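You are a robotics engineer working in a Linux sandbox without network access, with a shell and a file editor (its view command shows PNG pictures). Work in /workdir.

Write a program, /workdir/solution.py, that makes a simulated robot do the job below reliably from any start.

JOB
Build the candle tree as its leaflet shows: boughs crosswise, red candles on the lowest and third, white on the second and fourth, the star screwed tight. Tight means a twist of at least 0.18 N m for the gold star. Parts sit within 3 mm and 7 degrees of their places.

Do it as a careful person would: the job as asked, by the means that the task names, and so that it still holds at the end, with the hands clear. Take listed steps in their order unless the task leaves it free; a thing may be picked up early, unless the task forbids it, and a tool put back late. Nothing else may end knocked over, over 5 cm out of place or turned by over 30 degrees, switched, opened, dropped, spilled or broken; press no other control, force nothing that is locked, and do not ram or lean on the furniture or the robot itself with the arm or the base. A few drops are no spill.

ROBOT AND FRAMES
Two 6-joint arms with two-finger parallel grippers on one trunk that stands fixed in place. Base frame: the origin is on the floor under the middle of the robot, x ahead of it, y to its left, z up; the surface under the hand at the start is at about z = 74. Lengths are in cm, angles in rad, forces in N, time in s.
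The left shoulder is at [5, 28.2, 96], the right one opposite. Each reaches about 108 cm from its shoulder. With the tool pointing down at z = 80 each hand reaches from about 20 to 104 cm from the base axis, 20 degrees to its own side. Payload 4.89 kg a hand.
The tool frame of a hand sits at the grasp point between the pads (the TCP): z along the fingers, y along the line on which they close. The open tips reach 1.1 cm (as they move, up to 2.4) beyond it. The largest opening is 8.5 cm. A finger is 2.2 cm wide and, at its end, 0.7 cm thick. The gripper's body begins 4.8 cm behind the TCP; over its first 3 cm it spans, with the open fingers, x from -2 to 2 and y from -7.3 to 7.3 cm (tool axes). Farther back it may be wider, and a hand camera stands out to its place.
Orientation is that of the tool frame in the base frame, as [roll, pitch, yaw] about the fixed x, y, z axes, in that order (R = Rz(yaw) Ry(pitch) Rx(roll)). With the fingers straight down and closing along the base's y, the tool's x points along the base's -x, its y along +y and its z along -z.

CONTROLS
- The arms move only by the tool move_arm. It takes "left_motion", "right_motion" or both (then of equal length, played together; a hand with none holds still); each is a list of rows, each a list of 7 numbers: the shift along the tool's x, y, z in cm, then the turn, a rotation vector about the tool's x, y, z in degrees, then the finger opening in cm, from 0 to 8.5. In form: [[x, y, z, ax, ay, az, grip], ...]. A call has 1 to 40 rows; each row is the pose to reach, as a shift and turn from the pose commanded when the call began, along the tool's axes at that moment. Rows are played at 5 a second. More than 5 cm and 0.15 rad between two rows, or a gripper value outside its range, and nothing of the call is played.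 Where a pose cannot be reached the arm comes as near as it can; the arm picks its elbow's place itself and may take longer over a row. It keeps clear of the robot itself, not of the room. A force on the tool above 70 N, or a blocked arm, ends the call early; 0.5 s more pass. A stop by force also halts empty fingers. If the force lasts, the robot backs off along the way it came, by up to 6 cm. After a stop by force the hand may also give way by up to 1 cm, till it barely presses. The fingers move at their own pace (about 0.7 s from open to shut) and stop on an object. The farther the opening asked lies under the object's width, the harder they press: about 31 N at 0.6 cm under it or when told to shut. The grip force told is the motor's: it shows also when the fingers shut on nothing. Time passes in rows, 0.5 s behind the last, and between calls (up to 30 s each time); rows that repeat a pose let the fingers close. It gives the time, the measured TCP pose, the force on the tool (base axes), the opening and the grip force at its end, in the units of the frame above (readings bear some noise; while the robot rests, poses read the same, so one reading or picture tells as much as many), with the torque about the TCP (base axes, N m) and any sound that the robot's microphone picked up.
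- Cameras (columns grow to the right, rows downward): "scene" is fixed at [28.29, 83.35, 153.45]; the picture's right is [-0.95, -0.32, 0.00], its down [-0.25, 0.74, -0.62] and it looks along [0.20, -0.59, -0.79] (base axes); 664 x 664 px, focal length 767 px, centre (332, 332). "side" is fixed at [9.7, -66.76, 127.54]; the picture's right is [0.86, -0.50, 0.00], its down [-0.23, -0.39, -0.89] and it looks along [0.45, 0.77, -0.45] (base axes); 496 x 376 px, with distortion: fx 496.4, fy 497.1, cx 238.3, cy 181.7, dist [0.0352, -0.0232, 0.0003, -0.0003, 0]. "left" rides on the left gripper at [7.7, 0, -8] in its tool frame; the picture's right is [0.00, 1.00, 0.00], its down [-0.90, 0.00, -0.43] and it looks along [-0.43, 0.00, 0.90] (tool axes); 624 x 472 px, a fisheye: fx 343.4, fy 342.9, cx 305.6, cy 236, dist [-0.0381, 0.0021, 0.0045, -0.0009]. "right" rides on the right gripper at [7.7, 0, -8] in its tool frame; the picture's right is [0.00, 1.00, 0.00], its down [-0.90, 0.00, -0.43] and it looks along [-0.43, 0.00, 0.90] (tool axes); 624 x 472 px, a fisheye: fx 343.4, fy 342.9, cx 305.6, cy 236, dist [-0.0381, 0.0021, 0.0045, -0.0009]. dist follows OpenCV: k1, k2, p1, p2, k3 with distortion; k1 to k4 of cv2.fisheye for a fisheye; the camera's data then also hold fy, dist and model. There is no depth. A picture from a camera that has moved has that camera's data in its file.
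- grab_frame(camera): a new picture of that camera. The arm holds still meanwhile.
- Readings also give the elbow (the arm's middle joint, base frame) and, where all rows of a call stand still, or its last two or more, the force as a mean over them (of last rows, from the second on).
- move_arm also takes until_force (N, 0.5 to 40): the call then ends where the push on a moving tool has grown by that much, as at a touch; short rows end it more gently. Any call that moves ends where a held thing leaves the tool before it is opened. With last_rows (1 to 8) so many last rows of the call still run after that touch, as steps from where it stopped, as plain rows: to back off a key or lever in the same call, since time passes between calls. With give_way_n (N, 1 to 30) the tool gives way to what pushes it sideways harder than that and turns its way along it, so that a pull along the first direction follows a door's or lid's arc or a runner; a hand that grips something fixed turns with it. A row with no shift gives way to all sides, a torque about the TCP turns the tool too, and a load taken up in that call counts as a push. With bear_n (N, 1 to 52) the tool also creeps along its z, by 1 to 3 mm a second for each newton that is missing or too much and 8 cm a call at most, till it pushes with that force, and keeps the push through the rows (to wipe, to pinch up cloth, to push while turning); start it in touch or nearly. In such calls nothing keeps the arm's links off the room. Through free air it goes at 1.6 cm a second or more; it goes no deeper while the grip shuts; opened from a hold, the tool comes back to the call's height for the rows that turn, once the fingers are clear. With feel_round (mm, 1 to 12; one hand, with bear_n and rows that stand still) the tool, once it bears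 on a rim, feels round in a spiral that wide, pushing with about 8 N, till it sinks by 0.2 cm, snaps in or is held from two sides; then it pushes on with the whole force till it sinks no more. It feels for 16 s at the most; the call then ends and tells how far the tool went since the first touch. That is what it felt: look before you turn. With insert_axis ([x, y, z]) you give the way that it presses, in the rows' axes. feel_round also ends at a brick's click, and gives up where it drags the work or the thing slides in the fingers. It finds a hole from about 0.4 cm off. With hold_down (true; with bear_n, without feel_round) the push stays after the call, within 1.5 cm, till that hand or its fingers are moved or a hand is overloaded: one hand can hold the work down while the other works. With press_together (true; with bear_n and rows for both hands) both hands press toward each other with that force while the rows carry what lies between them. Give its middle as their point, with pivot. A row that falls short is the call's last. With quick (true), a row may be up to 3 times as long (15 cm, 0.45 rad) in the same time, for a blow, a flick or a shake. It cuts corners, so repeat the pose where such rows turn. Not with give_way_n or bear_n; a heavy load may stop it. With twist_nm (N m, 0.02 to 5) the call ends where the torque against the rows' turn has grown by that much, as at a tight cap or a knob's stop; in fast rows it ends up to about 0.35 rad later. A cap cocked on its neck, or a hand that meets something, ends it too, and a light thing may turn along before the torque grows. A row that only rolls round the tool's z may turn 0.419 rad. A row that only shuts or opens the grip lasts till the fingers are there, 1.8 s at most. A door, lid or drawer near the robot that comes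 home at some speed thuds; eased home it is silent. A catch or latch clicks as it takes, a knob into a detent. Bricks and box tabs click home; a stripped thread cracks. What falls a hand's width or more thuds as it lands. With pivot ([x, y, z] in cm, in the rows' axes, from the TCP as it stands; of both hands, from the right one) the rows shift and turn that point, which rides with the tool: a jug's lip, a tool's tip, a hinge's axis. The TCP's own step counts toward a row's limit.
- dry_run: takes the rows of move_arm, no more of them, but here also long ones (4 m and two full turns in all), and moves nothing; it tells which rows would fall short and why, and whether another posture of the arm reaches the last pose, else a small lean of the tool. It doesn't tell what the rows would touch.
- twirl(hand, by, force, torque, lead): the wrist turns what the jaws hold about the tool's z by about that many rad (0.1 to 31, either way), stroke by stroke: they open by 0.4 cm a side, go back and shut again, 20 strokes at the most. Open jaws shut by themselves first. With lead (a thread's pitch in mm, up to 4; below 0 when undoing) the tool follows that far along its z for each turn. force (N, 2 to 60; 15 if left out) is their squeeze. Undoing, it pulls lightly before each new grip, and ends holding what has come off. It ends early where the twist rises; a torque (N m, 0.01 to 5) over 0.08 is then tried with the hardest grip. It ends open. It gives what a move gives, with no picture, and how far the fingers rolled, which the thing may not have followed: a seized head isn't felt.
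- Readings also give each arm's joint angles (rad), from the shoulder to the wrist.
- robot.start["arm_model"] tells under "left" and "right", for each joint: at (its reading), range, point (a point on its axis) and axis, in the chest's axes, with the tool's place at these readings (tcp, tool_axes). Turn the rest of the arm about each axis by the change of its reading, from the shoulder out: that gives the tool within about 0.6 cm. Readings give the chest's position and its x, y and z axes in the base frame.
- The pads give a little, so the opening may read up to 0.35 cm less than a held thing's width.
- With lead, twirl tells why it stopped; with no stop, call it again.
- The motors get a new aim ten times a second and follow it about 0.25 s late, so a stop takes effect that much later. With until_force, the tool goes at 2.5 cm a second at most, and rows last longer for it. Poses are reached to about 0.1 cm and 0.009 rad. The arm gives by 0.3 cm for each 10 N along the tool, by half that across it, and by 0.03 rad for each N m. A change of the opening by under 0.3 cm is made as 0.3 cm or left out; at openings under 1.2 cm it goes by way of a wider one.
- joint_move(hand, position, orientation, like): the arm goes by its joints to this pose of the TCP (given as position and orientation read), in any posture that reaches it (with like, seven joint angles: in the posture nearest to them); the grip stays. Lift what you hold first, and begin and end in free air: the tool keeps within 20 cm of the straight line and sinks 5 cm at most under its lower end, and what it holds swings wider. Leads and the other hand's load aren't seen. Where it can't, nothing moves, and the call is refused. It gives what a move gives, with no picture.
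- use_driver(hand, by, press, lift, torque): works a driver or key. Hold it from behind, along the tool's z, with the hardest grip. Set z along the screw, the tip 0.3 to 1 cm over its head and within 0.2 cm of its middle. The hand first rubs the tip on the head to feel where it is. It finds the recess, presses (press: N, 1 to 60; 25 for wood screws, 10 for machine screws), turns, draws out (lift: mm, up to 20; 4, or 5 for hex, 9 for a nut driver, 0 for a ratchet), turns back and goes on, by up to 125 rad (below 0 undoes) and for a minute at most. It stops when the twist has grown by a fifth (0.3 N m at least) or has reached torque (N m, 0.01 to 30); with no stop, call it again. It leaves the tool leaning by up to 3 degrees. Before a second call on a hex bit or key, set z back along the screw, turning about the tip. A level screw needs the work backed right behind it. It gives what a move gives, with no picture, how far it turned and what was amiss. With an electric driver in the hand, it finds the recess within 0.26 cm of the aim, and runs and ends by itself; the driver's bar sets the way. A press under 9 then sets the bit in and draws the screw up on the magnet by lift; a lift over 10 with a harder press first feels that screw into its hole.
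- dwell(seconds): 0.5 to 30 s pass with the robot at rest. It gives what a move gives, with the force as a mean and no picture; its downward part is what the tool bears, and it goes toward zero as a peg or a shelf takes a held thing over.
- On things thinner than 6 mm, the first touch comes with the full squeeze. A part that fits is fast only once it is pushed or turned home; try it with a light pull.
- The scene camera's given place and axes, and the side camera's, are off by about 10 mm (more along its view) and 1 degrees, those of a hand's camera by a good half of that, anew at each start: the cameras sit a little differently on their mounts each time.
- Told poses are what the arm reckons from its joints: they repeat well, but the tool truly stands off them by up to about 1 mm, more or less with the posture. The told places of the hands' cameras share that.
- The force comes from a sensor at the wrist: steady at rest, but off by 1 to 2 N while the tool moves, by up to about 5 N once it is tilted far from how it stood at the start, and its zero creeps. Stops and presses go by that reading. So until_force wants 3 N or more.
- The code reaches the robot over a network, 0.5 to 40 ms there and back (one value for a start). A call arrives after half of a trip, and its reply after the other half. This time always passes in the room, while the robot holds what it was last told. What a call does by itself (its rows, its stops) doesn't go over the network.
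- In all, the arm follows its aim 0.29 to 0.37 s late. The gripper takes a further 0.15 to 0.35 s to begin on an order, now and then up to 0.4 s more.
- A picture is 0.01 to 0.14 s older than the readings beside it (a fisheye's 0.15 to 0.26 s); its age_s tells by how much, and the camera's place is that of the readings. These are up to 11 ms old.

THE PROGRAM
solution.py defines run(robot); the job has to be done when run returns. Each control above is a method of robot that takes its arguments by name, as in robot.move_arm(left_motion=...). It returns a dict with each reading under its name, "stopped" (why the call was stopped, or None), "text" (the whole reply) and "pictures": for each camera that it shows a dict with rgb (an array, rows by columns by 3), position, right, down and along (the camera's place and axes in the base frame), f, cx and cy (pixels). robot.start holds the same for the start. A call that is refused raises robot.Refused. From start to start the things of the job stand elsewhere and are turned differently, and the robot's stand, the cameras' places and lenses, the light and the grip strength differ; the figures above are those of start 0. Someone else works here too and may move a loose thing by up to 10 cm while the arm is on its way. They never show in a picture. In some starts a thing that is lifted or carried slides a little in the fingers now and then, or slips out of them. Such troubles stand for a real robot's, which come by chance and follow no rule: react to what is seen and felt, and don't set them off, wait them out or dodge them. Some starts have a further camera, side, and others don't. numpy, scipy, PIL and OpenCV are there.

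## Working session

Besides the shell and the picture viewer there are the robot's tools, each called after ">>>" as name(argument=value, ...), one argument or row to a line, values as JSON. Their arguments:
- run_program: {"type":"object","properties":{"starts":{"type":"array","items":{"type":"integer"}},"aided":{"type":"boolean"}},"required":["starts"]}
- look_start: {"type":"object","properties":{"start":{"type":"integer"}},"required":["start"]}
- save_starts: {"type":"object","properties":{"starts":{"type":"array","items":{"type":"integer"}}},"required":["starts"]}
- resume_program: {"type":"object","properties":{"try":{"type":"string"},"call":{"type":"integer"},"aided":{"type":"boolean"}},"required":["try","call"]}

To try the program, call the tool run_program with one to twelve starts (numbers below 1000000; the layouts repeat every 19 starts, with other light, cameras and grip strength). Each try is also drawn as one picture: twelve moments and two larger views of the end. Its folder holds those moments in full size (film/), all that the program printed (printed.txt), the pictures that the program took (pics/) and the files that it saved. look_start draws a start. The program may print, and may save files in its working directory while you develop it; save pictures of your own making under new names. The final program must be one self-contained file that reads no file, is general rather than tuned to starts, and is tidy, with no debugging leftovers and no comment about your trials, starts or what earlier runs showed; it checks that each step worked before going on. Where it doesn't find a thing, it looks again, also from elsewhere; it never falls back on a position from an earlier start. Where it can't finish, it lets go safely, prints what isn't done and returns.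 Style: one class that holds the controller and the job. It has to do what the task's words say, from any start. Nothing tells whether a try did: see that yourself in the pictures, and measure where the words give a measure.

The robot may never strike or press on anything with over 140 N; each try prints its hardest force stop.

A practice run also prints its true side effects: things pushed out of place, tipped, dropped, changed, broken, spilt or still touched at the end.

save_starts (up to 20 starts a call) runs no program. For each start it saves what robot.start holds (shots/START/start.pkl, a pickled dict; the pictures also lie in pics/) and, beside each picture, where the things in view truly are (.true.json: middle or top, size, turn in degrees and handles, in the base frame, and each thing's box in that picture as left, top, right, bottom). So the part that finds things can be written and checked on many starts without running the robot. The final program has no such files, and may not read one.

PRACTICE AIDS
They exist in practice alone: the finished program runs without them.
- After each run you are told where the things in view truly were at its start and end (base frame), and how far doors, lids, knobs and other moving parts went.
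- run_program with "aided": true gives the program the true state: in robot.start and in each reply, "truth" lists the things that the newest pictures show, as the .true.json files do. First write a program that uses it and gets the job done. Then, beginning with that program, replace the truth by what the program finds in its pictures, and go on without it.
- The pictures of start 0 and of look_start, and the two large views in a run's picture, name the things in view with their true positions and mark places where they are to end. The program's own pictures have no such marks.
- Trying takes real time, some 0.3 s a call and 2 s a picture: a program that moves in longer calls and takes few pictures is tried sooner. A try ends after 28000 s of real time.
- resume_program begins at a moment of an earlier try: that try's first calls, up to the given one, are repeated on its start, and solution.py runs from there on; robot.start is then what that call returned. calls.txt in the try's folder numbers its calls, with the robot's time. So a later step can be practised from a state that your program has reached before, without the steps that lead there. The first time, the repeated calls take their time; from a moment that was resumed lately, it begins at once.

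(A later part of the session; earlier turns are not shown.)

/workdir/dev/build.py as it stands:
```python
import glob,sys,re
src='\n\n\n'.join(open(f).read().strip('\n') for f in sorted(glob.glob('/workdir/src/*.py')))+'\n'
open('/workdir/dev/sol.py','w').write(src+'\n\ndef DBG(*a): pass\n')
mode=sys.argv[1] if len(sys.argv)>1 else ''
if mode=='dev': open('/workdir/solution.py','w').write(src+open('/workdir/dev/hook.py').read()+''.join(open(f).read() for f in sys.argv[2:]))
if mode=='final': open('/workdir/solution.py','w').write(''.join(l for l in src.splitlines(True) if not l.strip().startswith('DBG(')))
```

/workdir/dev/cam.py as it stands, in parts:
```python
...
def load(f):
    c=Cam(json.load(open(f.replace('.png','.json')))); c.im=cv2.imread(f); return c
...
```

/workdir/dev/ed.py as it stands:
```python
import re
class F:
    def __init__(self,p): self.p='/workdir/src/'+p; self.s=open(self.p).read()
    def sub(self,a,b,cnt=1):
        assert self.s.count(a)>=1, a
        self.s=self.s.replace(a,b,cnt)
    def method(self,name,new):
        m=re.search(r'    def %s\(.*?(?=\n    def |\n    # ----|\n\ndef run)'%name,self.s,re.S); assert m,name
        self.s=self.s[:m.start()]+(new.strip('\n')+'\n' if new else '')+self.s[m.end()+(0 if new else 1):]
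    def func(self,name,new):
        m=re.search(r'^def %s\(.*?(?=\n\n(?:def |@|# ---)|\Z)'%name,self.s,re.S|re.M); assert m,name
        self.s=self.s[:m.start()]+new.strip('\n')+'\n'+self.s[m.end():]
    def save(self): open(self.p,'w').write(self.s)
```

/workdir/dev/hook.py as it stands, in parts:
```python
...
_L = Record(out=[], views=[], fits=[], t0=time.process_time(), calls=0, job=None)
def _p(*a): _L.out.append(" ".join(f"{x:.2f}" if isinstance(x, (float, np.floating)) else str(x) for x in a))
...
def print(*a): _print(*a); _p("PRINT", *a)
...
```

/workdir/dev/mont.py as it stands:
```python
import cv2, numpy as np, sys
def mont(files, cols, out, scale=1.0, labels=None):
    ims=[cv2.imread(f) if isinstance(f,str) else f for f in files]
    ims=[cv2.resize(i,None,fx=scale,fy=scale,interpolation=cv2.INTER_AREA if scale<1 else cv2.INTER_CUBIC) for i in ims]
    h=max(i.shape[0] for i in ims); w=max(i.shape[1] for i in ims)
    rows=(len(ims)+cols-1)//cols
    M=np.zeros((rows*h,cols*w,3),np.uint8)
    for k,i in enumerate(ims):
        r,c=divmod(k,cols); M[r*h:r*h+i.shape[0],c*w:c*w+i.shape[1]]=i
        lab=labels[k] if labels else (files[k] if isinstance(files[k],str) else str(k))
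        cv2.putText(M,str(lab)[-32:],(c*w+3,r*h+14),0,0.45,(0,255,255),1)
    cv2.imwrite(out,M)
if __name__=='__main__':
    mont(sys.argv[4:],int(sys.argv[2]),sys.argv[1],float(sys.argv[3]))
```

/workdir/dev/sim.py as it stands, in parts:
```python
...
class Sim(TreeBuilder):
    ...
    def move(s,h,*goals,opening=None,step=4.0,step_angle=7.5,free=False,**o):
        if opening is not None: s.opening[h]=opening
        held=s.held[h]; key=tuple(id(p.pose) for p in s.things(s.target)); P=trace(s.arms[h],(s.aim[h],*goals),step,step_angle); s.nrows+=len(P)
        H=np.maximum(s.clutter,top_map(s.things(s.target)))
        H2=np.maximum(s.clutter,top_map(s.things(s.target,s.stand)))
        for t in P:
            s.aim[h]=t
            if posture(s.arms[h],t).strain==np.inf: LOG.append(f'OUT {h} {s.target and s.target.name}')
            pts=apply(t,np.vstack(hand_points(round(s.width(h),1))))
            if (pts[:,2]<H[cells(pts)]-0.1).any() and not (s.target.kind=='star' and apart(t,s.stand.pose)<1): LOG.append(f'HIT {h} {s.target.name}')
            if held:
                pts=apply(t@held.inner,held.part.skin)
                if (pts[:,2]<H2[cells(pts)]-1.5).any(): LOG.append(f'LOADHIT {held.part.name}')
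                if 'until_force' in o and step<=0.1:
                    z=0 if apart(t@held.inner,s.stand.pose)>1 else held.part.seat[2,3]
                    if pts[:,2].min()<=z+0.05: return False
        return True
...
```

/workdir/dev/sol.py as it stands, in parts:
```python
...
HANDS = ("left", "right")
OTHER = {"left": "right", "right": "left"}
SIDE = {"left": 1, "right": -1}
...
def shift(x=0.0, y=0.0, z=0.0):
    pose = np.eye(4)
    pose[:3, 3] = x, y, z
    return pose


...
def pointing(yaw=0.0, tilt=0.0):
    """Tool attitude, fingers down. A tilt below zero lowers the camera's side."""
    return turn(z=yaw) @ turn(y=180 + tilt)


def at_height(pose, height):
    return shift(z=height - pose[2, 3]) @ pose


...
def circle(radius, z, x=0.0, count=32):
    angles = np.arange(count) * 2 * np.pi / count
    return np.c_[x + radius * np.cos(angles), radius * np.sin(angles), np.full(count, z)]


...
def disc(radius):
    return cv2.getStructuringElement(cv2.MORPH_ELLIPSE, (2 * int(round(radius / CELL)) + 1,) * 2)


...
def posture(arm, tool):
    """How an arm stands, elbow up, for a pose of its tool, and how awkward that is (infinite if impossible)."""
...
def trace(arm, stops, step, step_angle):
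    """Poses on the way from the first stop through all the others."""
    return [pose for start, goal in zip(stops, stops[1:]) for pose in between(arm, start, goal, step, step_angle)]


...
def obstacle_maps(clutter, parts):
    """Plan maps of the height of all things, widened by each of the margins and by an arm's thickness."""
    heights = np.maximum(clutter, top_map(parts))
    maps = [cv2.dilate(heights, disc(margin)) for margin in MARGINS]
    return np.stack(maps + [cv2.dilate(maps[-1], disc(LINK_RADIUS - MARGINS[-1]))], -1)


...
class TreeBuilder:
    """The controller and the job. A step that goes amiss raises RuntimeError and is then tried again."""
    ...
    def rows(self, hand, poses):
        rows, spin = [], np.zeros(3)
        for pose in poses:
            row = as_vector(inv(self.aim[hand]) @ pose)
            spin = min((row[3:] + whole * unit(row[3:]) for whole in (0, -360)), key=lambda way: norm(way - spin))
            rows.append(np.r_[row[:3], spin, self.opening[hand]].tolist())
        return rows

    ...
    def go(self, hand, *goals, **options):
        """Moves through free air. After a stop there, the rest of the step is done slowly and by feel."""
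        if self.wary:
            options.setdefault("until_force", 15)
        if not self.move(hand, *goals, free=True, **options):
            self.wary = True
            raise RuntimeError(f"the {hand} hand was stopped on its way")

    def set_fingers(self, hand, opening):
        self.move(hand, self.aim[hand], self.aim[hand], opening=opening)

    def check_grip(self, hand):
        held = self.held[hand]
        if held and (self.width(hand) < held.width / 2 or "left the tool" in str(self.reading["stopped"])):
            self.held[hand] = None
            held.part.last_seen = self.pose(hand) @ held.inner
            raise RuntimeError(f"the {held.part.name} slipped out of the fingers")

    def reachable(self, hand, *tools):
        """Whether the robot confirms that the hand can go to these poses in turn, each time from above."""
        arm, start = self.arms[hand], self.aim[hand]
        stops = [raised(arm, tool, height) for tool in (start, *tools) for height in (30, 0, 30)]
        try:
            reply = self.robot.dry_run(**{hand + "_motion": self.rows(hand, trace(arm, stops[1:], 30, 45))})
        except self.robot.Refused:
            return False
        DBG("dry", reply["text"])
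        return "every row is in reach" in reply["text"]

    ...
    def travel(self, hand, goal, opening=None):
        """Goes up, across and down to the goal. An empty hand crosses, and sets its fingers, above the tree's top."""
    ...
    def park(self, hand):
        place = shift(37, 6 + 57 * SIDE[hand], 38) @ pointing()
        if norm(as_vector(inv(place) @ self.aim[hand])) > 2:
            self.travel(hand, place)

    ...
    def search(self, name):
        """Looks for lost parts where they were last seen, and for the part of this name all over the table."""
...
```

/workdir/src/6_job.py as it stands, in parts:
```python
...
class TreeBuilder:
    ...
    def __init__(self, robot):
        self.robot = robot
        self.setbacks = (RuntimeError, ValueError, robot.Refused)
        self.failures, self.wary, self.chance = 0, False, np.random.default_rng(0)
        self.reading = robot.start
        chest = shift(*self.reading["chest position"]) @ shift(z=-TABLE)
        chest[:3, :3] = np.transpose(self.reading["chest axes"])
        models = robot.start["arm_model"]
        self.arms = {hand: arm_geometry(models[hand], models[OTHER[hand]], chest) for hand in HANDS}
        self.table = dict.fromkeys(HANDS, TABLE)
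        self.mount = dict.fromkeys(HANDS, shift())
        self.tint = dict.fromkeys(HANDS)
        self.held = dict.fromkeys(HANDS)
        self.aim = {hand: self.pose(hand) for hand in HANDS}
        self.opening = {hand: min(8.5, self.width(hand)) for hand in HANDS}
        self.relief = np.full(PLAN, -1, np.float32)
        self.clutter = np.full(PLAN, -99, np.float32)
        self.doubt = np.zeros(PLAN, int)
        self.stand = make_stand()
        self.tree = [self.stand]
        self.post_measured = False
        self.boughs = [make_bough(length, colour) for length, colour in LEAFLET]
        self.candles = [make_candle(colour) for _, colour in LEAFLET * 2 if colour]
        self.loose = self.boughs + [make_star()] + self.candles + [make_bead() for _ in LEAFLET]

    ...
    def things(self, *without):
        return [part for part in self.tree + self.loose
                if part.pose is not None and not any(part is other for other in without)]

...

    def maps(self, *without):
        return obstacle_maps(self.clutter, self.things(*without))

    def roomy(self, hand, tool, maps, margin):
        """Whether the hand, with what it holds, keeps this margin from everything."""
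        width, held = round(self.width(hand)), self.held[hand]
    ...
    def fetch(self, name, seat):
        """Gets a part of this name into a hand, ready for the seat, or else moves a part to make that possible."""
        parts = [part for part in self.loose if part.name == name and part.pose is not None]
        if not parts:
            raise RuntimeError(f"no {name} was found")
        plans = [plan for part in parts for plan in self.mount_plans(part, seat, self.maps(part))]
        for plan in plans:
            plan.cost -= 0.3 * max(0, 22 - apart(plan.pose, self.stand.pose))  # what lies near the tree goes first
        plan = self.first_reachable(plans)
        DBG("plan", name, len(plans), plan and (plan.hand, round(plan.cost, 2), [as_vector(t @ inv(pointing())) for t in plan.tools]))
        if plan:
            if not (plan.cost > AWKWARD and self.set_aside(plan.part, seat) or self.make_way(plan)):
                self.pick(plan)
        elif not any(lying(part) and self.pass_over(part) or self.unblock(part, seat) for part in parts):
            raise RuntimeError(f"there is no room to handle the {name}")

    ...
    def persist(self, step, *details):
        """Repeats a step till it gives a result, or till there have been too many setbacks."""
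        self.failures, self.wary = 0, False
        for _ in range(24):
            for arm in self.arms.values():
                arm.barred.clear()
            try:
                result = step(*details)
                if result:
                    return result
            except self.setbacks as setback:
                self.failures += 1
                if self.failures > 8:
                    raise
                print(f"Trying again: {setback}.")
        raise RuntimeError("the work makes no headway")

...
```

View /tmp/a.png

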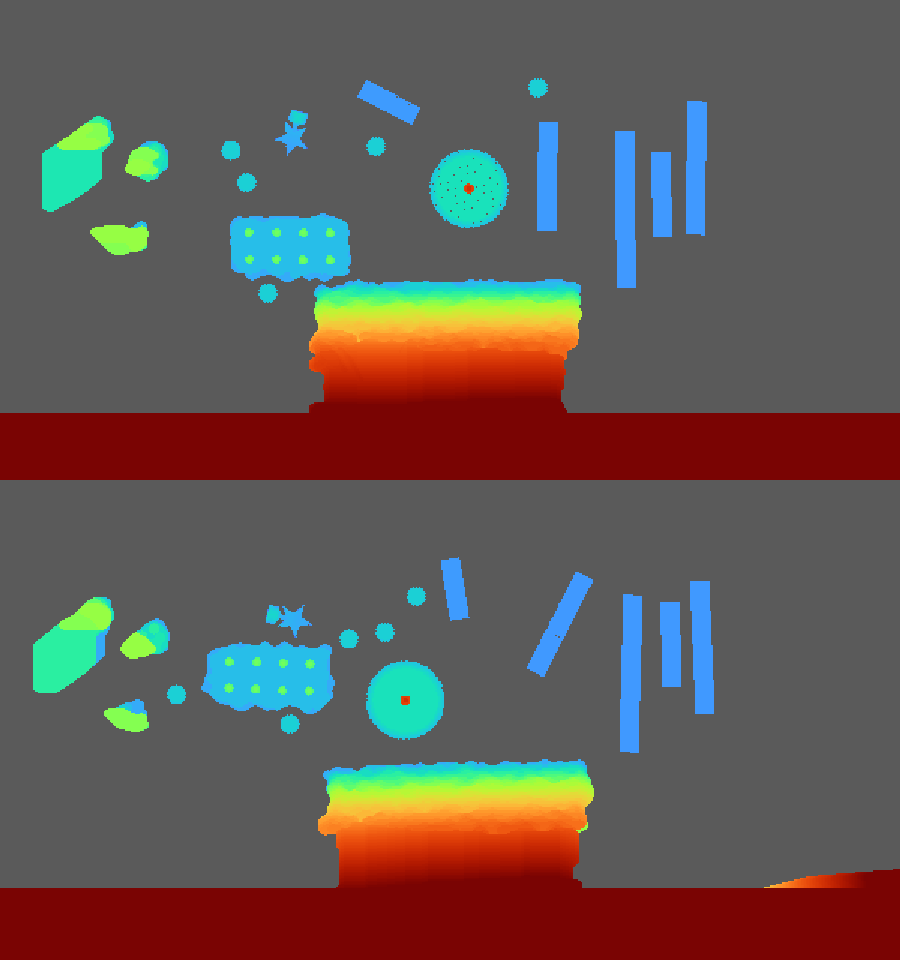

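```bash
cd /workdir/dev && cat > e.py <<'EOF'
from ed import F
f=F('6_job.py')
f.sub('''        self.failures, self.wary, self.chance = 0, False, np.random.default_rng(0)
''','''        self.failures, self.wary, self.trim = 0, False, 0.0
        self.chance = np.random.default_rng(0)
''')
f.sub('''        self.failures, self.wary = 0, False
''','''        self.failures, self.wary, self.trim = 0, False, 0.0
''')
f.method('maps','''
    def maps(self, *without):
        """The relief shows things a little too wide; their outlines are trimmed where there is no other way."""
        return obstacle_maps(cv2.erode(self.clutter, disc(self.trim)), self.things(*without))
''')
f.sub('''            raise RuntimeError(f"there is no room to handle the {name}")''','''            self.wary, self.trim = True, min(self.trim + 0.5, 1.5)
            raise RuntimeError(f"there is no room to handle the {name}")''')
f.save()
s=open('sim.py').read()
s=s.replace("LOG.append(f'OUT {h} {s.target and s.target.name}')","LOG.append(f'OUT {h} {s.target and s.target.name} {t[:3,3].round()} {[x.name for x in traceback.extract_stack()[-3:-1]]}')")
open('sim.py','w').write(s)
EOF
python e.py; OMP_NUM_THREADS=1 timeout 570 python sim.py "[0,-3]" 015_start2 015_start3 019_start12 019_start13 | cut -c1-450
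```

```text
015_start2 s0  n=19 rows 2915 cpu 28: aside 14 cm bough [65. 46.]; aside bead [38. -2.]; OUT left 18 cm bough [48. 39.  6.] ['take_hold', 'descend']; OUT left 18 cm bough [48. 39.  5.] ['take_hold', 'descend']; OUT left 18 cm bough [48. 39.  6.] ['fetch', 'pick']
015_start2 s-3  n=19 rows 2898 cpu 28: aside 14 cm bough [65. 46.]; aside bead [38. -2.]; OUT left 18 cm bough [48. 39.  6.] ['take_hold', 'descend']; OUT left 18 cm bough [48. 39.  5.] ['take_hold', 'descend']; OUT left 18 cm bough [48. 39.  6.] ['fetch', 'pick']
015_start3 s0  n=19 rows 2734 cpu 22: aside 18 cm bough [41. 34.]
015_start3 s-3  n=19 rows 2734 cpu 22: aside 18 cm bough [41. 34.]; !there is no room to handle the bead.; HIT right bead
019_start12 s0  n=19 rows 2890 cpu 28: aside 14 cm bough [77. 43.]; aside 14 cm bough [65. 43.]
019_start12 s-3  n=19 rows 2793 cpu 29: !there is no room to handle the 14 cm bough.; aside 14 cm bough [65. 40.]; HIT left 14 cm bough
019_start13 s0  n=19 rows 2746 cpu 27: 
019_start13 s-3  n=19 rows 2752 cpu 45: !there is no room to handle the bead.; HIT right bead
```

```bash
cd /workdir/dev && cat > x_drop.py <<'EOF'

_pick, _dropped, _rng = TreeBuilder.pick, [], np.random.default_rng()
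def _pick2(self, plan):
    _pick(self, plan)
    part, hand = plan.part, plan.hand
    if part.name in _dropped or _rng.uniform() > {"candle": 0.4, "bead": 0.5, "bough": 0.15, "star": 0.5}[part.kind]: return
    _dropped.append(part.name)
    self.go(hand, shift(*_rng.uniform(-1.5, 1.5, 2), _rng.uniform(2, 8)) @ self.aim[hand])
    _p("PRINT inject drop", part.name)
    held, self.held[hand] = self.held[hand], None
    self.set_fingers(hand, held.width + 1.5); self.set_fingers(hand, 0)
    self.held[hand] = held
    self.check_grip(hand)
TreeBuilder.pick = _pick2
EOF
cd .. && python dev/build.py dev dev/x_drop.py
```

```text
(no output)
```

>>> run_program(
  starts=[29,12,3,5],
  aided=true,
)

```text
start 29: the program ran to its end; ended at 1749 s after 1129 calls; force stops 0; side effects: none; picture: runs/024_start29/film.png
truly, at the start (base frame, cm): red tree stand middle [38.8, 27.1, 85.5], turned 178.0 degrees; longest green bough middle [57.3, 54.7, 74.6], turned -4.0 degrees; red candle middle [51.6, 2.9, 77.3], turned 73.0 degrees; red candle middle [54.6, -2.7, 77.3], turned 73.0 degrees; wooden bead middle [49.8, 23.3, 75.2], turned -102.0 degrees; long green bough middle [42.6, 67.3, 74.6], turned 2.0 degrees; white candle middle [49.0, -5.7, 77.3], turned 73.0 degrees; white candle middle [52.0, -11.3, 77.3], turned 73.0 degrees; wooden bead middle [39.7, 15.1, 75.2], turned 147.0 degrees; middle green bough middle [38.7, 41.7, 74.6], turned 24.0 degrees; red candle middle [47.7, -10.0, 77.3], turned 73.0 degrees; red candle middle [55.9, 1.6, 77.3], turned 73.0 degrees; wooden bead middle [61.2, -17.6, 75.2], turned 5.0 degrees; short green bough middle [48.1, 62.2, 74.6], turned -1.0 degrees; white candle middle [50.3, -1.4, 77.3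], turned 73.0 degrees; white candle middle [53.3, -7.0, 77.3], turned 73.0 degrees
truly, at the end (base frame, cm): red tree stand middle [38.7, 27.0, 85.5], turned 178.0 degrees; longest green bough middle [38.8, 27.1, 77.8], turned 178.0 degrees; red candle middle [46.1, 26.7, 87.6], turned 60.0 degrees; red candle middle [27.4, 27.5, 80.2], turned -77.0 degrees; wooden bead middle [38.8, 27.0, 90.7], turned -86.0 degrees; long green bough middle [38.8, 27.1, 81.5], turned 88.0 degrees; white candle middle [38.2, 21.7, 91.3], turned 99.0 degrees; white candle middle [38.3, 17.7, 83.9], turned 42.0 degrees; wooden bead middle [38.8, 27.0, 79.6], turned -154.0 degrees; middle green bough middle [38.7, 27.1, 85.2], turned 177.0 degrees; red candle middle [31.3, 27.5, 87.6], turned 87.0 degrees; red candle middle [50.2, 26.7, 80.2], turned 132.0 degrees; wooden bead middle [38.8, 27.1, 87.0], turned -148.0 degrees; short green bough middle [38.7, 27.0, 88.9], turned -95.0 degrees; white candle middle [39.2, 32.4, 91.3], turned 164.0 degrees; white candle middle [39.1, 36.5, 83.9], turned 26.0 degrees
Trying again: the 26 cm bough slipped out of the fingers.
Trying again: the red candle slipped out of the fingers.
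Trying again: the red candle does not go into its cup.
Trying again: there is no room to mount the red candle as it is held.
Trying again: there is no room to mount the red candle as it is held.
Trying again: the 22 cm bough slipped out of the fingers.
Trying again: the 18 cm bough slipped out of the fingers.
Trying again: the 14 cm bough slipped out of the fingers.
Trying again: the bead slipped out of the fingers.
Trying again: the white candle slipped out of the fingers.
The candle tree is built and its star is tight.

start 12: the program ran to its end; ended at 1469 s after 905 calls; force stops 0; side effects: none; picture: runs/024_start12/film.png
truly, at the start (base frame, cm): red tree stand middle [51.6, 13.7, 85.5], turned 58.0 degrees; longest green bough middle [57.3, 44.6, 74.6], turned 174.0 degrees; red candle middle [57.1, -12.8, 77.3], turned 93.0 degrees; red candle middle [61.8, -17.1, 77.3], turned 93.0 degrees; wooden bead middle [50.2, -12.8, 75.2], turned -9.0 degrees; long green bough middle [52.8, 51.5, 74.6], turned -4.0 degrees; white candle middle [57.6, -21.8, 77.3], turned 93.0 degrees; white candle middle [62.3, -26.1, 77.3], turned 93.0 degrees; wooden bead middle [62.2, 1.2, 75.2], turned -20.0 degrees; middle green bough middle [50.1, 32.9, 74.6], turned -38.0 degrees; red candle middle [57.8, -26.3, 77.3], turned 93.0 degrees; red candle middle [61.6, -12.6, 77.3], turned 93.0 degrees; wooden bead middle [49.6, 1.1, 75.2], turned 38.0 degrees; short green bough middle [64.8, 28.1, 74.6], turned -90.0 degrees; white candle middle [57.3, -17.3, 77.3], turned 93.0 degrees; white candle middle [62.1, -21.6, 77.3], turned 93.0 degrees
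truly, at the end (base frame, cm): red tree stand middle [51.6, 13.7, 85.5], turned 58.0 degrees; longest green bough middle [51.6, 13.7, 77.8], turned -122.0 degrees; red candle middle [47.7, 7.5, 87.6], turned 14.0 degrees; red candle middle [45.6, 4.0, 80.2], turned 106.0 degrees; wooden bead middle [51.6, 13.7, 87.0], turned 5.0 degrees; long green bough middle [51.6, 13.7, 81.5], turned 148.0 degrees; white candle middle [43.6, 18.7, 83.9], turned 149.0 degrees; white candle middle [47.0, 16.5, 91.3], turned 107.0 degrees; wooden bead middle [51.6, 13.7, 83.3], turned 17.0 degrees; middle green bough middle [51.6, 13.7, 85.2], turned 58.0 degrees; red candle middle [55.5, 20.0, 87.6], turned 107.0 degrees; red candle middle [57.6, 23.4, 80.2], turned 61.0 degrees; wooden bead middle [51.6, 13.7, 79.6], turned -107.0 degrees; short green bough middle [51.6, 13.7, 88.9], turned 148.0 degrees; white candle middle [56.2, 10.8, 91.3], turned 91.0 degrees; white candle middle [59.6, 8.7, 83.9], turned 130.0 degrees
Trying again: the bead slipped out of the fingers.
Trying again: the white candle slipped out of the fingers.
Trying again: the red candle slipped out of the fingers.
Trying again: the star slipped out of the fingers.
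The candle tree is built and its star is tight.

start 3: the program ran to its end; ended at 2146 s after 1067 calls; force stops 0; side effects: tr bead0 on the floor; picture: runs/024_start3/film.png
truly, at the start (base frame, cm): red tree stand middle [51.3, 13.0, 85.5], turned 138.0 degrees; longest green bough middle [54.8, 39.1, 74.6], turned 1.0 degrees; red candle middle [58.6, -10.2, 77.3], turned 90.0 degrees; red candle middle [63.1, -14.7, 77.3], turned 90.0 degrees; wooden bead middle [34.5, 24.4, 75.2], turned 115.0 degrees; long green bough middle [47.9, 50.9, 74.6], turned -1.0 degrees; white candle middle [58.6, -19.2, 77.3], turned 90.0 degrees; white candle middle [63.1, -23.7, 77.3], turned 90.0 degrees; wooden bead middle [50.2, -24.1, 75.2], turned -123.0 degrees; middle green bough middle [49.2, 26.1, 74.6], turned -1.0 degrees; red candle middle [58.6, -23.7, 77.3], turned 90.0 degrees; red candle middle [63.1, -10.2, 77.3], turned 90.0 degrees; wooden bead middle [44.9, -26.7, 75.2], turned 2.0 degrees; short green bough middle [52.2, 45.1, 74.6], turned 0.0 degrees; white candle middle [58.6, -14.7, 77.3], turned 90.0 degrees; white candle middle [63.1, -19.2, 77.3], turned 90.0 degrees
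truly, at the end (base frame, cm): 
Trying again: the bead slipped out of the fingers.
Trying again: the 18 cm bough slipped out of the fingers.
Trying again: the red candle slipped out of the fingers.
Trying again: the 14 cm bough slipped out of the fingers.
Trying again: the white candle slipped out of the fingers.
Trying again: the fingers missed the white candle.
Trying again: there is no room to handle the white candle.
Trying again: there is no room to handle the bead.
Trying again: the bead is not where it was.
Trying again: something is in the way of the right hand.
Trying again: the fingers missed the bead.
Trying again: there is no room to handle the bead.
Trying again: there is no room to handle the bead.
Trying again: something is in the way of the right hand.
Trying again: something is in the way of the right hand.
The job is not done: the fingers missed the bead. Not on the tree: star, bead

start 5: the program ran to its end; ended at 1591 s after 966 calls; force stops 0; side effects: none; picture: runs/024_start5/film.png
truly, at the start (base frame, cm): red tree stand middle [45.3, 25.1, 85.5], turned 123.0 degrees; longest green bough middle [38.8, 49.8, 74.6], turned 1.0 degrees; red candle middle [48.9, 2.3, 77.3], turned 92.0 degrees; red candle middle [53.6, -2.1, 77.3], turned 92.0 degrees; wooden bead middle [32.8, 12.2, 75.2], turned -166.0 degrees; long green bough middle [44.6, 61.7, 74.6], turned -5.0 degrees; white candle middle [49.2, -6.7, 77.3], turned 92.0 degrees; white candle middle [53.9, -11.0, 77.3], turned 92.0 degrees; wooden bead middle [30.3, -18.5, 75.2], turned 61.0 degrees; middle green bough middle [39.9, 43.7, 74.6], turned 9.0 degrees; red candle middle [49.4, -11.2, 77.3], turned 92.0 degrees; red candle middle [53.4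, 2.4, 77.3], turned 92.0 degrees; wooden bead middle [49.4, -23.4, 75.2], turned -108.0 degrees; short green bough middle [38.8, 55.1, 74.6], turned -5.0 degrees; white candle middle [49.1, -2.2, 77.3], turned 92.0 degrees; white candle middle [53.7, -6.6, 77.3], turned 92.0 degrees
truly, at the end (base frame, cm): red tree stand middle [45.3, 25.1, 85.5], turned 123.0 degrees; longest green bough middle [45.3, 25.1, 77.8], turned -57.0 degrees; red candle middle [49.4, 19.0, 87.6], turned 124.0 degrees; red candle middle [41.3, 31.4, 87.6], turned 123.0 degrees; wooden bead middle [45.3, 25.1, 83.3], turned -27.0 degrees; long green bough middle [45.3, 25.1, 81.5], turned -147.0 degrees; white candle middle [53.2, 30.2, 83.9], turned 123.0 degrees; white candle middle [37.4, 20.0, 83.9], turned 67.0 degrees; wooden bead middle [45.3, 25.2, 94.4], turned -126.0 degrees; middle green bough middle [45.3, 25.1, 85.2], turned -57.0 degrees; red candle middle [51.6, 15.6, 80.2], turned 66.0 degrees; red candle middle [39.1, 34.7, 80.2], turned 169.0 degrees; wooden bead middle [45.3, 25.1, 90.7], turned 31.0 degrees; short green bough middle [45.3, 25.1, 88.9], turned -148.0 degrees; white candle middle [49.9, 28.0, 91.3], turned 95.0 degrees; white candle middle [40.7, 22.3, 91.3], turned 122.0 degrees
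Trying again: the 26 cm bough slipped out of the fingers.
Trying again: the red candle slipped out of the fingers.
Trying again: the bead slipped out of the fingers.
Trying again: the white candle slipped out of the fingers.
Trying again: the 18 cm bough slipped out of the fingers.
Trying again: the bead is not where it was.
Trying again: the 10 cm bough slipped out of the fingers.
The candle tree is built and its star is tight.
```

```bash
cd /workdir && python dev/rep.py 024 | cut -c1-1500; grep -v "    fit\|    mv\|    look" runs/024_start3/log.txt | awk '/ADDED 10 cm/{p=1} p' | grep "PRINT\|^plan\|^locate\|  bead \[\|^stock" | cut -c1-130 | grep -v "\[51\.\(3\|4\)" | head -50
```

```text
== 024_start12 19  t 1284 cpu 104 twist 12 [0.2, 0.23, 0.26]
   tree=0.76 treeerr=0.11 loc.bough=0.89 newest=0.54 held=0.0 push=3.8 sits=0.0 loc.bead=0.67 loc.red=0.9 bough=0.76 loc.white=0.6 loc.star=0.55 pass=0.69
   #0 aside 14 cm bough [77. 43. 0.6] 3.79; #1 slid [-0.08, 0.01, -0.92, 0.0, 2.34, 0.0]; #4 slid [-0.17, 0.04, -0.32, 0.0, 2.66, 0.08]; #5 PRINT inject drop bead; #5 !the bead slipped out of the fingers.; #7 aside 18 cm bough [44. 43. 0.6] -0.27; #7 PRINT inject drop white candle; #7 HEARD heard: thud; #7 !the white candle slipped out of the fingers.; #8 slid [-0.03, 0.05, -0.35, 0.03, 5.53, -0.06]; #11 PRINT inject drop red candle; #11 !the red candle slipped out of the fingers.; #11 sits red candle [0. 0. 0. 0. 0. 0.] 0.00 0.00; #12 plan 14 cm bough 0 Non; #12 aside 14 cm bough [65. 43. 0.63] -0.20; #16 slid [0.06, 0.07, 0.12, 0.01, -2.11, 0.03]; #18 plan star 0 Non; #18 PRINT inject drop star; #18 HEARD heard: thud; #18 !the star slipped out of the fingers.; #18 plan star 0 Non; star 22.21; #19 PRINT The candle tree is built and its star is tight.
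== 024_start29 19  t 1562 cpu 136 twist 13 [0.21, 0.25, 0.27]
   tree=0.69 treeerr=0.16 loc.bough=0.86 newest=0.48 loc.bead=0.52 held=0.0 push=2.3 sits=0.0 loc.red=0.87 bough=0.84 loc.white=0.55 loc.star=0.85 pass=0.79
   #0 plan 26 cm bough 0 Non; #0 aside 26 cm bough [ 71. -11. 0.6] -0.29; #0 PRINT inject drop 26 cm bough; #0 !the 26 cm bough slipped out of the fingers.; #0 plan 26 cm bough 0 Non; #0 aside 26 cm bough [ 71. -11. 0.6] -0.29; #0 aside bead [56. 13. 1.25] 0.66; #2 PRINT inject drop red candle; #2 HEARD heard: thud; #2 !the red candle slipped out of the fingers.; #3 dry x2; #3 rise 0.89; #3 rise 1.49; #3 rise 1.11; #3 rise 1.16; #3 rise 1.15; #3 rise 0.92; #3 rise 1.35; #3 !the red candle does not go into its cup.; #3 dry x18; #3 !there is no room to mount the red candle as it is held.; #3 dry x18; #3 !there is no room to mount the red candle as it is held.; #3 dry x2; #4 aside 18 cm bough [44. 52. 0.6] -0.13; #4 PRINT inject drop 22 cm bough; #4 !the 22 cm bough slipped out of the fingers.; #8 plan 18 cm bough 0 Non; #8 aside 18 cm bough [56. 52. 0.6] -0.42; #8 PRINT inject drop 18 cm bough
== 024_start3 17  t 1385 cpu 122 twist 0 []
   tree=0.83 treeerr=0.19 loc.bough=0.77 newest=0.27 held=0.0 push=2.0 sits=0.62 loc.bead=0.27 loc.red=0.94 bough=0.83 loc.white=0.58 pass=0.58
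   #3 aside 18 cm bough [41. 34. 0.6] -0.01; #5 PRINT inject drop bead; #5 HEARD heard: thud, thud; #5 !the bead slipped out of the fingers.; #8 dry x2; #8 plan 18 cm bough 2 Non; #8 aside 18 cm bough [53. 34. 0.6] -0.09; #8 PRINT inject drop 18 cm bough; #8 !the 18 cm bough slipped out of the fingers.; #10 PRINT inject drop red candle; #10 !the red candle slipped out of the fingers.; #12 PRINT inject drop 14 cm bough; #12 !the 14 cm bough slipped out of the fingers.; #13 plan bead 0 Non; #13 aside bead [ 77. -29. 1.25] 0.95; #14 PRINT inject drop white candle; #14 !the white candle slipped out of the fingers.; #15 !the fingers missed the white candle.; #15 plan white candle 0 Non; #15 !there is no room to handle the white candle.; #15 plan white candle 0 Non; #17 plan bead 0 Non; #17 !there is no room to handle the bead.; #17 plan bead 2 ('right', 5.47; #17 !the bead is not where it was.; #17 stock ['bead'] cpu 131; #17 !something is in the way of the right hand.; #17 !the fingers missed the bead.; #17 plan bead 0 Non; #17 !there is no room to handle the bead.
== 024_start5 19  t 1403 cpu 132 twist 11 [-0.17, 0.23, 0.26]
   tree=0.76 treeerr=0.18 loc.bough=0.89 newest=0.13 held=0.0 push=2.2 sits=0.0 loc.bead=0.45 loc.red=0.93 bough=0.83 loc.white=0.7 loc.star=0.89 pass=0.64
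   #0 plan 26 cm bough 4 ('left', 3.54; #0 aside 10 cm bough [59. 49. 0.6] 0.22; #0 plan 26 cm bough 4 ('left', 3.54; #0 PRINT inject drop 26 cm bough; #0 HEARD heard: thud; #0 !the 26 cm bough slipped out of the fingers.; #1 slid [-0.05, 0.02, 0.04, -0.01, 2.06, 0.0]; #2 PRINT inject drop red candle; #2 !the red candle slipped out of the fingers.; #5 PRINT inject drop bead; #5 !the bead slipped out of the fingers.; #6 PRINT inject drop white candle; #6 HEARD heard: thud; #6 !the white candle slipped out of the fingers.; #8 PRINT inject drop 18 cm bough; #8 !the 18 cm bough slipped out of the fingers.; #9 !the bead is not where it was.; #9 dry x2; #11 sits red candle [-0. -0. 0. 0. -0. 0.] 0.00 0.00; #16 !the 10 cm bough slipped out of the fingers.; #16 sits 10 cm bough [ 0.01 -0.03 -0.52 0.95 1.55 -1.47] 0.15 0.51; #18 plan star 0 Non; star 22.11; #19 PRINT The candle tree is built and its star is tight.
plan bead 0 None
PRINT Trying again: there is no room to handle the bead.
plan bead 2 ('right', 5.47, [array([ 68.35,  -5.36,   2.83,  -0.12, -38.  ,  -0.34]), array([ 50.53,  12.09,  22.03,  15.98, -35.7
locate bead 0.27 0.29 0.27
PRINT Trying again: the bead is not where it was.
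stock ['bead'] cpu 131
stock [] cpu 146
     bead [ 42.47 -50.39   5.26] 90 None
plan bead 12 ('right', 0.47, [array([ 42.18, -51.94,   6.43,  44.93,  37.07, -92.37]), array([ 51.07,  11.82,  22.03,  25.88, -31.
locate bead 0.51 0.00 0.48
locate bead 0.52 0.00 0.53
stock [] cpu 151
     bead [ 42.98 -49.73   6.18] 93 None
PRINT Trying again: something is in the way of the right hand.
plan bead 24 ('right', 0.2, [array([ 42.75, -51.35,   7.26,  46.36,  40.4 , -89.54]), array([ 50.53,  12.09,  22.03,  15.98, -35.7
locate bead 0.58 0.00 0.56
locate bead 0.52 0.62 0.52
PRINT Trying again: the fingers missed the bead.
stock [] cpu 161
     bead [70.02 -4.56  3.14] 88 None
plan bead 0 None
PRINT Trying again: there is no room to handle the bead.
plan bead 0 None
PRINT Trying again: there is no room to handle the bead.
stock [] cpu 168
     bead [ 45.75 -42.08   4.51] 82 None
plan bead 28 ('right', 1.07, [array([ 45.44, -40.72,   5.89, -38.9 ,  30.76,  96.86]), array([ 51.07,  11.82,  22.03,  25.88, -31.
locate bead 0.55 0.89 0.57
locate bead 0.48 0.00 0.42
stock [] cpu 172
     bead [ 46.74 -40.12   4.03] 79 None
PRINT Trying again: something is in the way of the right hand.
plan bead 32 ('right', 0.59, [array([ 46.21, -38.91,   5.48, -40.32,  24.84, 105.42]), array([ 50.53,  12.09,  22.03,  15.98, -35.
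locate bead 0.58 0.87 0.56
locate bead 0.45 0.62 0.37
stock [] cpu 177
     bead [ 47.29 -40.31   4.8 ] 75 None
PRINT Trying again: something is in the way of the right hand.
plan bead 16 ('right', 1.35, [array([ 46.45, -39.09,   5.81, -59.15,  27.49, 108.86]), array([ 50.72,  12.92,  22.15,   0.57, -19.
locate bead 0.49 0.50 0.56
locate bead 0.53 0.55 0.54
PRINT The job is not done: the fingers missed the bead. Not on the tree: star, bead
```

```bash
cd /workdir && grep -v "    fit\|    cand\|^     " runs/024_start29/log.txt | awk '/inject drop red/{p=1} /ADDED red/{if(p)exit} p' | grep -v "    mv\|    look" | cut -c1-170 | head -70
```

```text
PRINT inject drop red candle
HEARD heard: thud
PRINT Trying again: the red candle slipped out of the fingers.
stock [] cpu 66
plan red candle 288 ('left', 0.43, [array([55.86,  1.59,  6.  , -0.  ,  0.  , 30.29]), array([50.1 , 26.62,  8.9 ,  0.  ,  0.  , 87.67])])
locate red candle 0.87 0.00 0.90
locate red candle 0.93 0.00 0.72
closed red candle (array([ 0.08,  0.11, -0.05]), 73.0, 1) [ 0.6 -0.7  0.6] 21.20
  tree [0.04 0.06] 0.79 true [-0.05  0.04]
    bough [ 0.    0.01  0.02 -0.12  0.31  0.2 ] 0.95 1.00
held [-0.01  0.    0.04 -0.02  0.14  0.  ] 0.95 true (array([-0.07,  0.08, -0.01]), 131.0, 0)
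    bough [-0.    0.   -0.04 -0.06 -0.29  0.06] 0.91 1.00
    bough [-0.03 -0.01  0.01 -0.15 -0.41  0.16] 0.85 1.00
planted [0. 0. 0.] [-0.04  0.01  0.23 -0.43  0.07  0.12] [0, 0, 0, 0]
    bough [ 0.    0.03  0.01 -0.04  0.27 -0.27] 0.84 0.96
sits red candle [0.02 0.01 0.05 0.01 1.11 0.06] 0.95 0.00
```

```bash
cd /workdir && grep -v "    fit\|    cand\|^     " runs/024_start29/log.txt | awk '/ADDED red/{p++} p==1' | grep -v "    look" | cut -c1-150 | awk '/^dry|^unreach/{n++; if(n>8) next} {print}' | head -64; grep -h "^dry" runs/024*/log.txt | sed 's/[0-9.]\+/N/g; s/N, //g' | sort | uniq -c | sort -rn | cut -c1-150
```

```text
ADDED red candle (array([-0.03, -0.04, -0.07]), 131.0, 0) stand (array([-0.05,  0.04,  0.05]), 178.0, 0) t 458 cpu 68
    mv l t463 [37. 63. 38.] e [-0.01 -0.03  0.04  0.21 -0.06  0.02] F [1.0, -0.6, 0.3] w 2.48 
dry right hand would fall short: row 10, 11 (row 10: the arm would meet the other arm; short by 15.0 cm and 0.0 rad; another posture of the arm reache
unreachable right [27.38 27.02  8.83]
dry right hand would fall short: row 10, 11 (row 10: the arm would meet the other arm; short by 17.7 cm and 0.0 rad; no clear posture reaches the last
unreachable right [27.39 27.51  8.92]
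plan red candle 180 ('right', 1.63, [array([54.96, -2.47,  5.91, -5.76, 21.49, 29.63]), array([ 27.5 ,  27.03,   8.83,  15.05,  18.88, -76.13])])
    mv r t469 [60.16  0.53 15.91] e [-0.07  0.03 -0.04 -0.05  0.12 -0.11] F [-1.0, 1.9, 0.8] w 2.88 
locate red candle 0.93 0.00 0.92
    mv r t471 [54.97 -2.46 15.91] e [-0.07 -0.05  0.02  0.01 -0.11 -0.24] F [-1.0, 2.3, 0.3] w 2.88 
    mv r t474 [54.97 -2.46  9.91] e [-0.01 -0.06 -0.05 -0.19  0.    0.24] F [-1.0, 1.8, 0.6] w 2.88 
locate red candle 0.95 0.00 0.89
    mv r t477 [54.99 -2.42  5.91] e [ 0.04 -0.01 -0.03 -0.03  0.   -0.16] F [-1.5, 2.2, 0.5] w 2.88 
    mv r t479 [54.99 -2.42  5.91] e [ 0.05 -0.02 -0.03 -0.22  0.    0.32] F [-1.2, 1.8, 0.7] w 1.24 
closed red candle (array([-0.04, -0.06, -0.05]), 73.0, 1) [-1.2  1.8  0.7] 21.10
    mv r t481 [54.99 -2.42  9.21] e [ 0.02 -0.01 -0.01 -0.22  0.    0.32] F [-1.5, 2.1, 0.0] w 1.24 
    mv r t486 [28.82 21.25 13.87] e [ 0.05  0.11  0.03 -0.1   0.17  0.03] F [-0.5, 1.6, -0.5] w 1.24 
  tree [ 0.06 -0.09] 0.87 true [ 0.01 -0.05]
    bough [-0.   -0.03 -0.02 -0.11  0.17 -0.11] 0.97 1.00
    mv r t489 [27.55 27.06 11.22] e [-0.02  0.09  0.05 -0.2  -0.11  0.41] F [-0.3, 1.9, -0.2] w 1.24 
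held [-0.06  0.01 -0.    0.    0.82  0.  ] 0.74 true (array([ 0.06, -0.06, -0.12]), -34.0, 0)
    bough [ 0.    0.   -0.01  0.17 -0.08 -0.  ] 0.95 1.00
    mv r t492 [27.53 27.07 10.14] e [-0.04 -0.01  0.06  0.12  0.14 -0.07] F [-0.2, 1.7, -0.7] w 1.24 
    mv r t493 [27.53 27.07  8.99] e [ 0.23  0.01 -0.7   0.19  0.02  0.03] F [-0.7, 1.5, -0.6] w 1.24 
    bough [-0.01  0.    0.01  0.11  0.04 -0.  ] 0.91 1.00
planted [0. 0. 0.] [ 0.02 -0.02  0.89 -0.25 -0.04  0.1 ] [0, 0, 0, 0]
    mv r t496 [27.53 27.07 10.14] e [ 0.27  0.01 -0.74  0.21  0.14 -0.02] F [-0.3, 1.5, -1.0] w 1.24 
    mv r t497 [27.63 27.07 10.14] e [ 0.07 -0.   -0.01  0.19  0.02  0.03] F [-0.5, 1.5, -0.4] w 1.24 
    mv r t499 [27.63 27.07  8.99] e [ 0.08 -0.04 -0.07  0.29 -0.09 -0.07] F [-2.4, 1.6, 1.4] w 1.24 
    bough [ 0.01  0.04  0.09 -0.06  6.8   0.44] 0.90 1.00
planted [0.1 0.  0. ] [-0.07  0.19  1.49 -6.94  1.33 -0.16] [5, 0, 0, 0]
    mv r t501 [27.63 27.07 10.14] e [ 0.04  0.05 -0.07  0.12 -0.26 -0.07] F [-0.1, 1.6, -0.9] w 1.24 
    mv r t502 [27.58 27.16 10.14] e [ 0.04  0.04  0.03  0.12 -0.26 -0.07] F [-0.4, 1.6, -1.3] w 1.24 
    mv r t504 [27.58 27.16  8.99] e [ 0.41  0.06 -0.95  0.12 -0.26 -0.07] F [-0.2, 1.1, -1.1] w 1.24 
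    bough [-0.02 -0.03 -0.05  0.09 -6.96 -0.77] 0.90 1.00
planted [0.05 0.09 0.  ] [-0.05  0.08  1.11  0.02 -0.48  0.44] [0, 0, 0, 0]
    mv r t505 [27.58 27.16 10.14] e [ 0.07  0.06 -0.06  0.12 -0.26 -0.07] F [-0.4, 1.6, -1.2] w 1.24 
    mv r t506 [27.48 27.16 10.14] e [ 0.05  0.16 -0.06  0.12 -0.26 -0.07] F [-0.2, 1.7, -1.2] w 1.24 
    mv r t507 [27.48 27.16  8.99] e [ 0.38  0.06 -1.03  0.12 -0.26 -0.07] F [-0.4, 1.4, -0.7] w 1.24 
    bough [ 0.01  0.01 -0.    0.13 -0.13 -0.02] 0.92 1.00
planted [-0.05  0.09  0.  ] [-0.02 -0.    1.16  0.18 -0.38  0.45] [0, 0, 0, 0]
    mv r t509 [27.48 27.16 10.14] e [-0.03  0.06  0.03  0.12 -0.26 -0.07] F [-0.3, 1.3, -0.5] w 1.24 
    mv r t510 [27.43 27.07 10.14] e [ 0.04  0.13  0.06  0.12 -0.26 -0.07] F [-0.1, 1.3, -0.7] w 1.24 
    mv r t511 [27.43 27.07  8.99] e [ 0.46  0.13 -1.01  0.12 -0.26 -0.07] F [-0.4, 1.4, -0.5] w 1.24 
    bough [-0.    0.   -0.01  0.13 -0.   -0.  ] 0.90 1.00
planted [-0.1  0.   0. ] [-0.01 -0.01  1.15  0.21 -0.25  0.46] [0, 0, 0, 0]
    mv r t513 [27.43 27.07 10.14] e [ 0.04  0.13  0.06  0.12 -0.26 -0.07] F [-0.3, 1.6, -0.7] w 1.24 
    mv r t514 [27.48 26.99 10.14] e [ 0.11  0.09  0.1  -0.14  0.31 -0.18] F [-0.3, 1.3, -0.4] w 1.24 
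    mv r t516 [27.48 26.99  8.99] e [ 0.41  0.09 -0.75 -0.14  0.31 -0.18] F [-0.4, 1.4, -0.6] w 1.24 
    bough [ 0.   -0.   -0.01  0.07  0.07 -0.01] 0.90 1.00
planted [-0.05 -0.09  0.  ] [-0.01  0.02  0.92  0.44  0.4   0.47] [0, 0, 0, 0]
    mv r t518 [27.48 26.99 10.14] e [ 0.38  0.01 -0.81 -0.14  0.31 -0.18] F [-0.2, 1.7, -1.0] w 1.24 
    mv r t519 [27.58 26.99 10.14] e [ 0.04  0.04  0.04 -0.14  0.31 -0.18] F [-0.2, 1.4, -0.3] w 1.24 
    mv r t521 [27.58 26.99  8.99] e [ 0.03 -0.02 -0.14  0.05 -0.15  0.41] F [-2.6, 2.2, 1.5] w 1.24 
    bough [-0.02  0.01  0.11 -0.14  6.3   0.9 ] 0.92 1.00
planted [ 0.05 -0.09  0.  ] [ 0.04  0.11  1.35 -6.12  1.44 -0.88] [5, 0, 0, 0]
    mv r t524 [27.58 26.99 10.14] e [ 0.07  0.01  0.01 -0.19 -0.26  0.41] F [-0.3, 1.1, -1.0] w 1.24 
PRINT Trying again: the red candle does not go into its cup.
dry right hand would fall short: row 3, 4 (row 3: the arm would meet the other arm; short by 19.2 cm and 0.0 rad; another posture of the arm reaches t
dry right hand would fall short: row 3, 4 (row 3: the arm would meet the other arm; short by 19.2 cm and 0.0 rad; another posture of the arm reaches t
unreachable right [26.91 26.95  7.75]
dry right hand would fall short: row 3, 4 (row 3: the arm would meet the other arm; short by 12.8 cm and 0.0 rad; another posture of the arm reaches t
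PRINT Trying again: there is no room to mount the red candle as it is held.
PRINT Trying again: there is no room to mount the red candle as it is held.
     37 dry right hand would fall short: row N (row N: the arm would meet the other arm; short by N cm and N rad; another posture of the arm reaches t
      4 dry right hand would fall short: row N (row N: the arm would meet the other arm; short by N cm and N rad; no clear posture reaches the last po
      2 dry right hand would fall short: row N (row N: the arm would meet the robot's body; short by N cm and N rad; another posture of the arm reache
      1 dry right hand would fall short: row N (row N: the arm would meet the other arm; short by N cm and N rad; no clear posture reaches the last po
```

```bash
cd /workdir/dev && cat > x_reach.py <<'EOF'

def _exp(self):
    _L.job = self
    for hand in HANDS: self.go(hand, at_height(self.aim[hand], 38), opening=4)
    rng, R = np.random.default_rng(1), []
    for hand in HANDS:
        self.park(OTHER[hand])
        s = SIDE[hand]
        self.travel(hand, shift(55, 0, 25) @ pointing())
        arm = Record(**{**vars(self.arms[hand]), "neighbour": np.array([-100, 0, 0.])})
        n = 0
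        while n < 900:
            tool = shift(rng.uniform(22, 50), -s * rng.uniform(-30, 50), rng.uniform(3, 32)) @ pointing(rng.uniform(-180, 180), rng.choice([0, -10, -22, 22, -30, -38]))
            st = posture(arm, tool)
            if st.strain == np.inf: continue
            d = norm((st.links - self.arms[hand].neighbour)[:, :2], axis=1).min()
            if d < 16 or (d > 34 and (st.links[:10, 0].min() > 22)): continue
            far = shift(x=15) @ tool
            way = trace(arm, [self.aim[hand], far, tool], 30, 45)
            try: text = self.robot.dry_run(**{hand + "_motion": self.rows(hand, way)})["text"]
            except self.robot.Refused: continue
            R.append((hand, tool, len(way), text[:300])); n += 1
    pickle.dump((R, self.arms), open("reach.pkl", "wb"))
TreeBuilder.run = _exp
EOF
cd .. && python dev/build.py dev dev/x_reach.py
```

```text
(no output)
```

>>> run_program(
  starts=[10],
  aided=true,
)

```text
start 10: the program ran to its end; ended at 92 s after 1806 calls; force stops 0; side effects: none; picture: runs/025_start10/film.png
truly, at the start (base frame, cm): red tree stand middle [38.8, 27.1, 85.5], turned 178.0 degrees; longest green bough middle [57.3, 54.7, 74.6], turned -4.0 degrees; red candle middle [51.6, 2.9, 77.3], turned 73.0 degrees; red candle middle [54.6, -2.7, 77.3], turned 73.0 degrees; wooden bead middle [49.8, 23.3, 75.2], turned -102.0 degrees; long green bough middle [42.6, 67.3, 74.6], turned 2.0 degrees; white candle middle [49.0, -5.7, 77.3], turned 73.0 degrees; white candle middle [52.0, -11.3, 77.3], turned 73.0 degrees; wooden bead middle [39.7, 15.1, 75.2], turned 147.0 degrees; middle green bough middle [38.8, 41.7, 74.6], turned 24.0 degrees; red candle middle [47.7, -10.0, 77.3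], turned 73.0 degrees; red candle middle [55.9, 1.6, 77.3], turned 73.0 degrees; wooden bead middle [61.2, -17.7, 75.2], turned 5.0 degrees; short green bough middle [48.1, 62.2, 74.6], turned -1.0 degrees; white candle middle [50.3, -1.4, 77.3], turned 73.0 degrees; white candle middle [53.3, -7.0, 77.3], turned 73.0 degrees
truly, at the end (base frame, cm): red tree stand middle [38.8, 27.1, 85.5], turned 178.0 degrees; longest green bough middle [57.3, 54.7, 74.6], turned -4.0 degrees; red candle middle [51.6, 2.9, 77.3], turned 73.0 degrees; red candle middle [54.6, -2.7, 77.3], turned 73.0 degrees; wooden bead middle [49.8, 23.3, 75.2], turned -102.0 degrees; long green bough middle [42.6, 67.3, 74.6], turned 2.0 degrees; white candle middle [49.0, -5.7, 77.3], turned 73.0 degrees; white candle middle [52.0, -11.3, 77.3], turned 73.0 degrees; wooden bead middle [39.7, 15.1, 75.2], turned 147.0 degrees; middle green bough middle [38.8, 41.7, 74.6], turned 24.0 degrees; red candle middle [47.7, -10.0, 77.3], turned 73.0 degrees; red candle middle [55.9, 1.6, 77.3], turned 73.0 degrees; wooden bead middle [61.2, -17.7, 75.2], turned 5.0 degrees; short green bough middle [48.1, 62.2, 74.6], turned -1.0 degrees; white candle middle [50.3, -1.4, 77.3], turned 73.0 degrees; white candle middle [53.3, -7.0, 77.3], turned 73.0 degrees
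```

```bash
cd /workdir/dev && cat > t1.py <<'EOF'
from common import *
import re,collections
R,A=pickle.load(open('../runs/025_start10/reach.pkl','rb'))
for h in HANDS: print(h,{k:np.round(v,1) for k,v in vars(A[h]).items()})
C=collections.Counter(); D=[]
for h,t,n,text in R:
    why='ok' if 'every row' in text else re.search(r'\(row \d+: (.*?);',text).group(1)
    C[h,why]+=1
    arm=Record(**{**vars(A[h]),'neighbour':np.array([-100,0,0.])}); st=posture(arm,t); D.append((h,t,why,st.links,posture(A[h],t).strain))
for k,v in sorted(C.items()): print(k,v,'model says ok:',sum(d[0]==k[0] and d[2]==k[1] and d[4]<np.inf for d in D))
im=np.full((2*480,4*330,3),255,np.uint8)
for h,t,why,L,s in D:
    col=(0,160,0) if why=='ok' else (0,0,255) if 'other arm' in why else (255,0,0) if 'body' in why else (0,0,0)
    d=norm((L-A[h].neighbour)[:,:2],axis=1); k=d.argmin(); r=HANDS.index(h)*480
    cv2.circle(im,(int((d[k]-14)*12),int(r+470-L[k,2]*6)),2,col,-1) if d[k]<40 else 0
    for j,P in enumerate((L[4],L[9],L[14])):
        cv2.circle(im,(int(330*(j+1)+P[0]*5),int(r+240-P[1]*3.8)),2,col,-1)
for x in (20,24,28,32): cv2.line(im,((x-14)*12,0),((x-14)*12,960),(180,180,180))
cv2.imwrite('/tmp/a.png',im)
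pickle.dump((D,A),open('/tmp/D.pkl','wb'))
EOF
python t1.py
```

```text
left {'base': array([ 6., 42., 22.]), 'neighbour': array([  6., -42.,  22.]), 'barred': array([], dtype=float64), 'forearm_offset': np.float64(-0.7), 'wrist_offset': np.float64(-13.4), 'upper': np.float64(42.5), 'fore': np.float64(39.2), 'link': np.float64(10.0), 'hand': np.float64(24.2)}
right {'base': array([  6., -42.,  22.]), 'neighbour': array([ 6., 42., 22.]), 'barred': array([], dtype=float64), 'forearm_offset': np.float64(0.7), 'wrist_offset': np.float64(13.4), 'upper': np.float64(42.5), 'fore': np.float64(39.2), 'link': np.float64(10.0), 'hand': np.float64(24.2)}
('left', 'joint 3 at its end (1 is at the shoulder)') 78 model says ok: 53
('left', 'ok') 689 model says ok: 641
('left', 'the arm is stretched') 1 model says ok: 0
('left', 'the arm would meet the other arm') 129 model says ok: 38
('left', "the arm would meet the robot's body") 3 model says ok: 3
('right', 'joint 3 at its end (1 is at the shoulder)') 78 model says ok: 52
('right', 'joint 6 at its end (1 is at the shoulder)') 1 model says ok: 1
('right', 'ok') 646 model says ok: 635
('right', 'the arm would meet the other arm') 174 model says ok: 60
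('right', "the arm would meet the robot's body") 1 model says ok: 1
```

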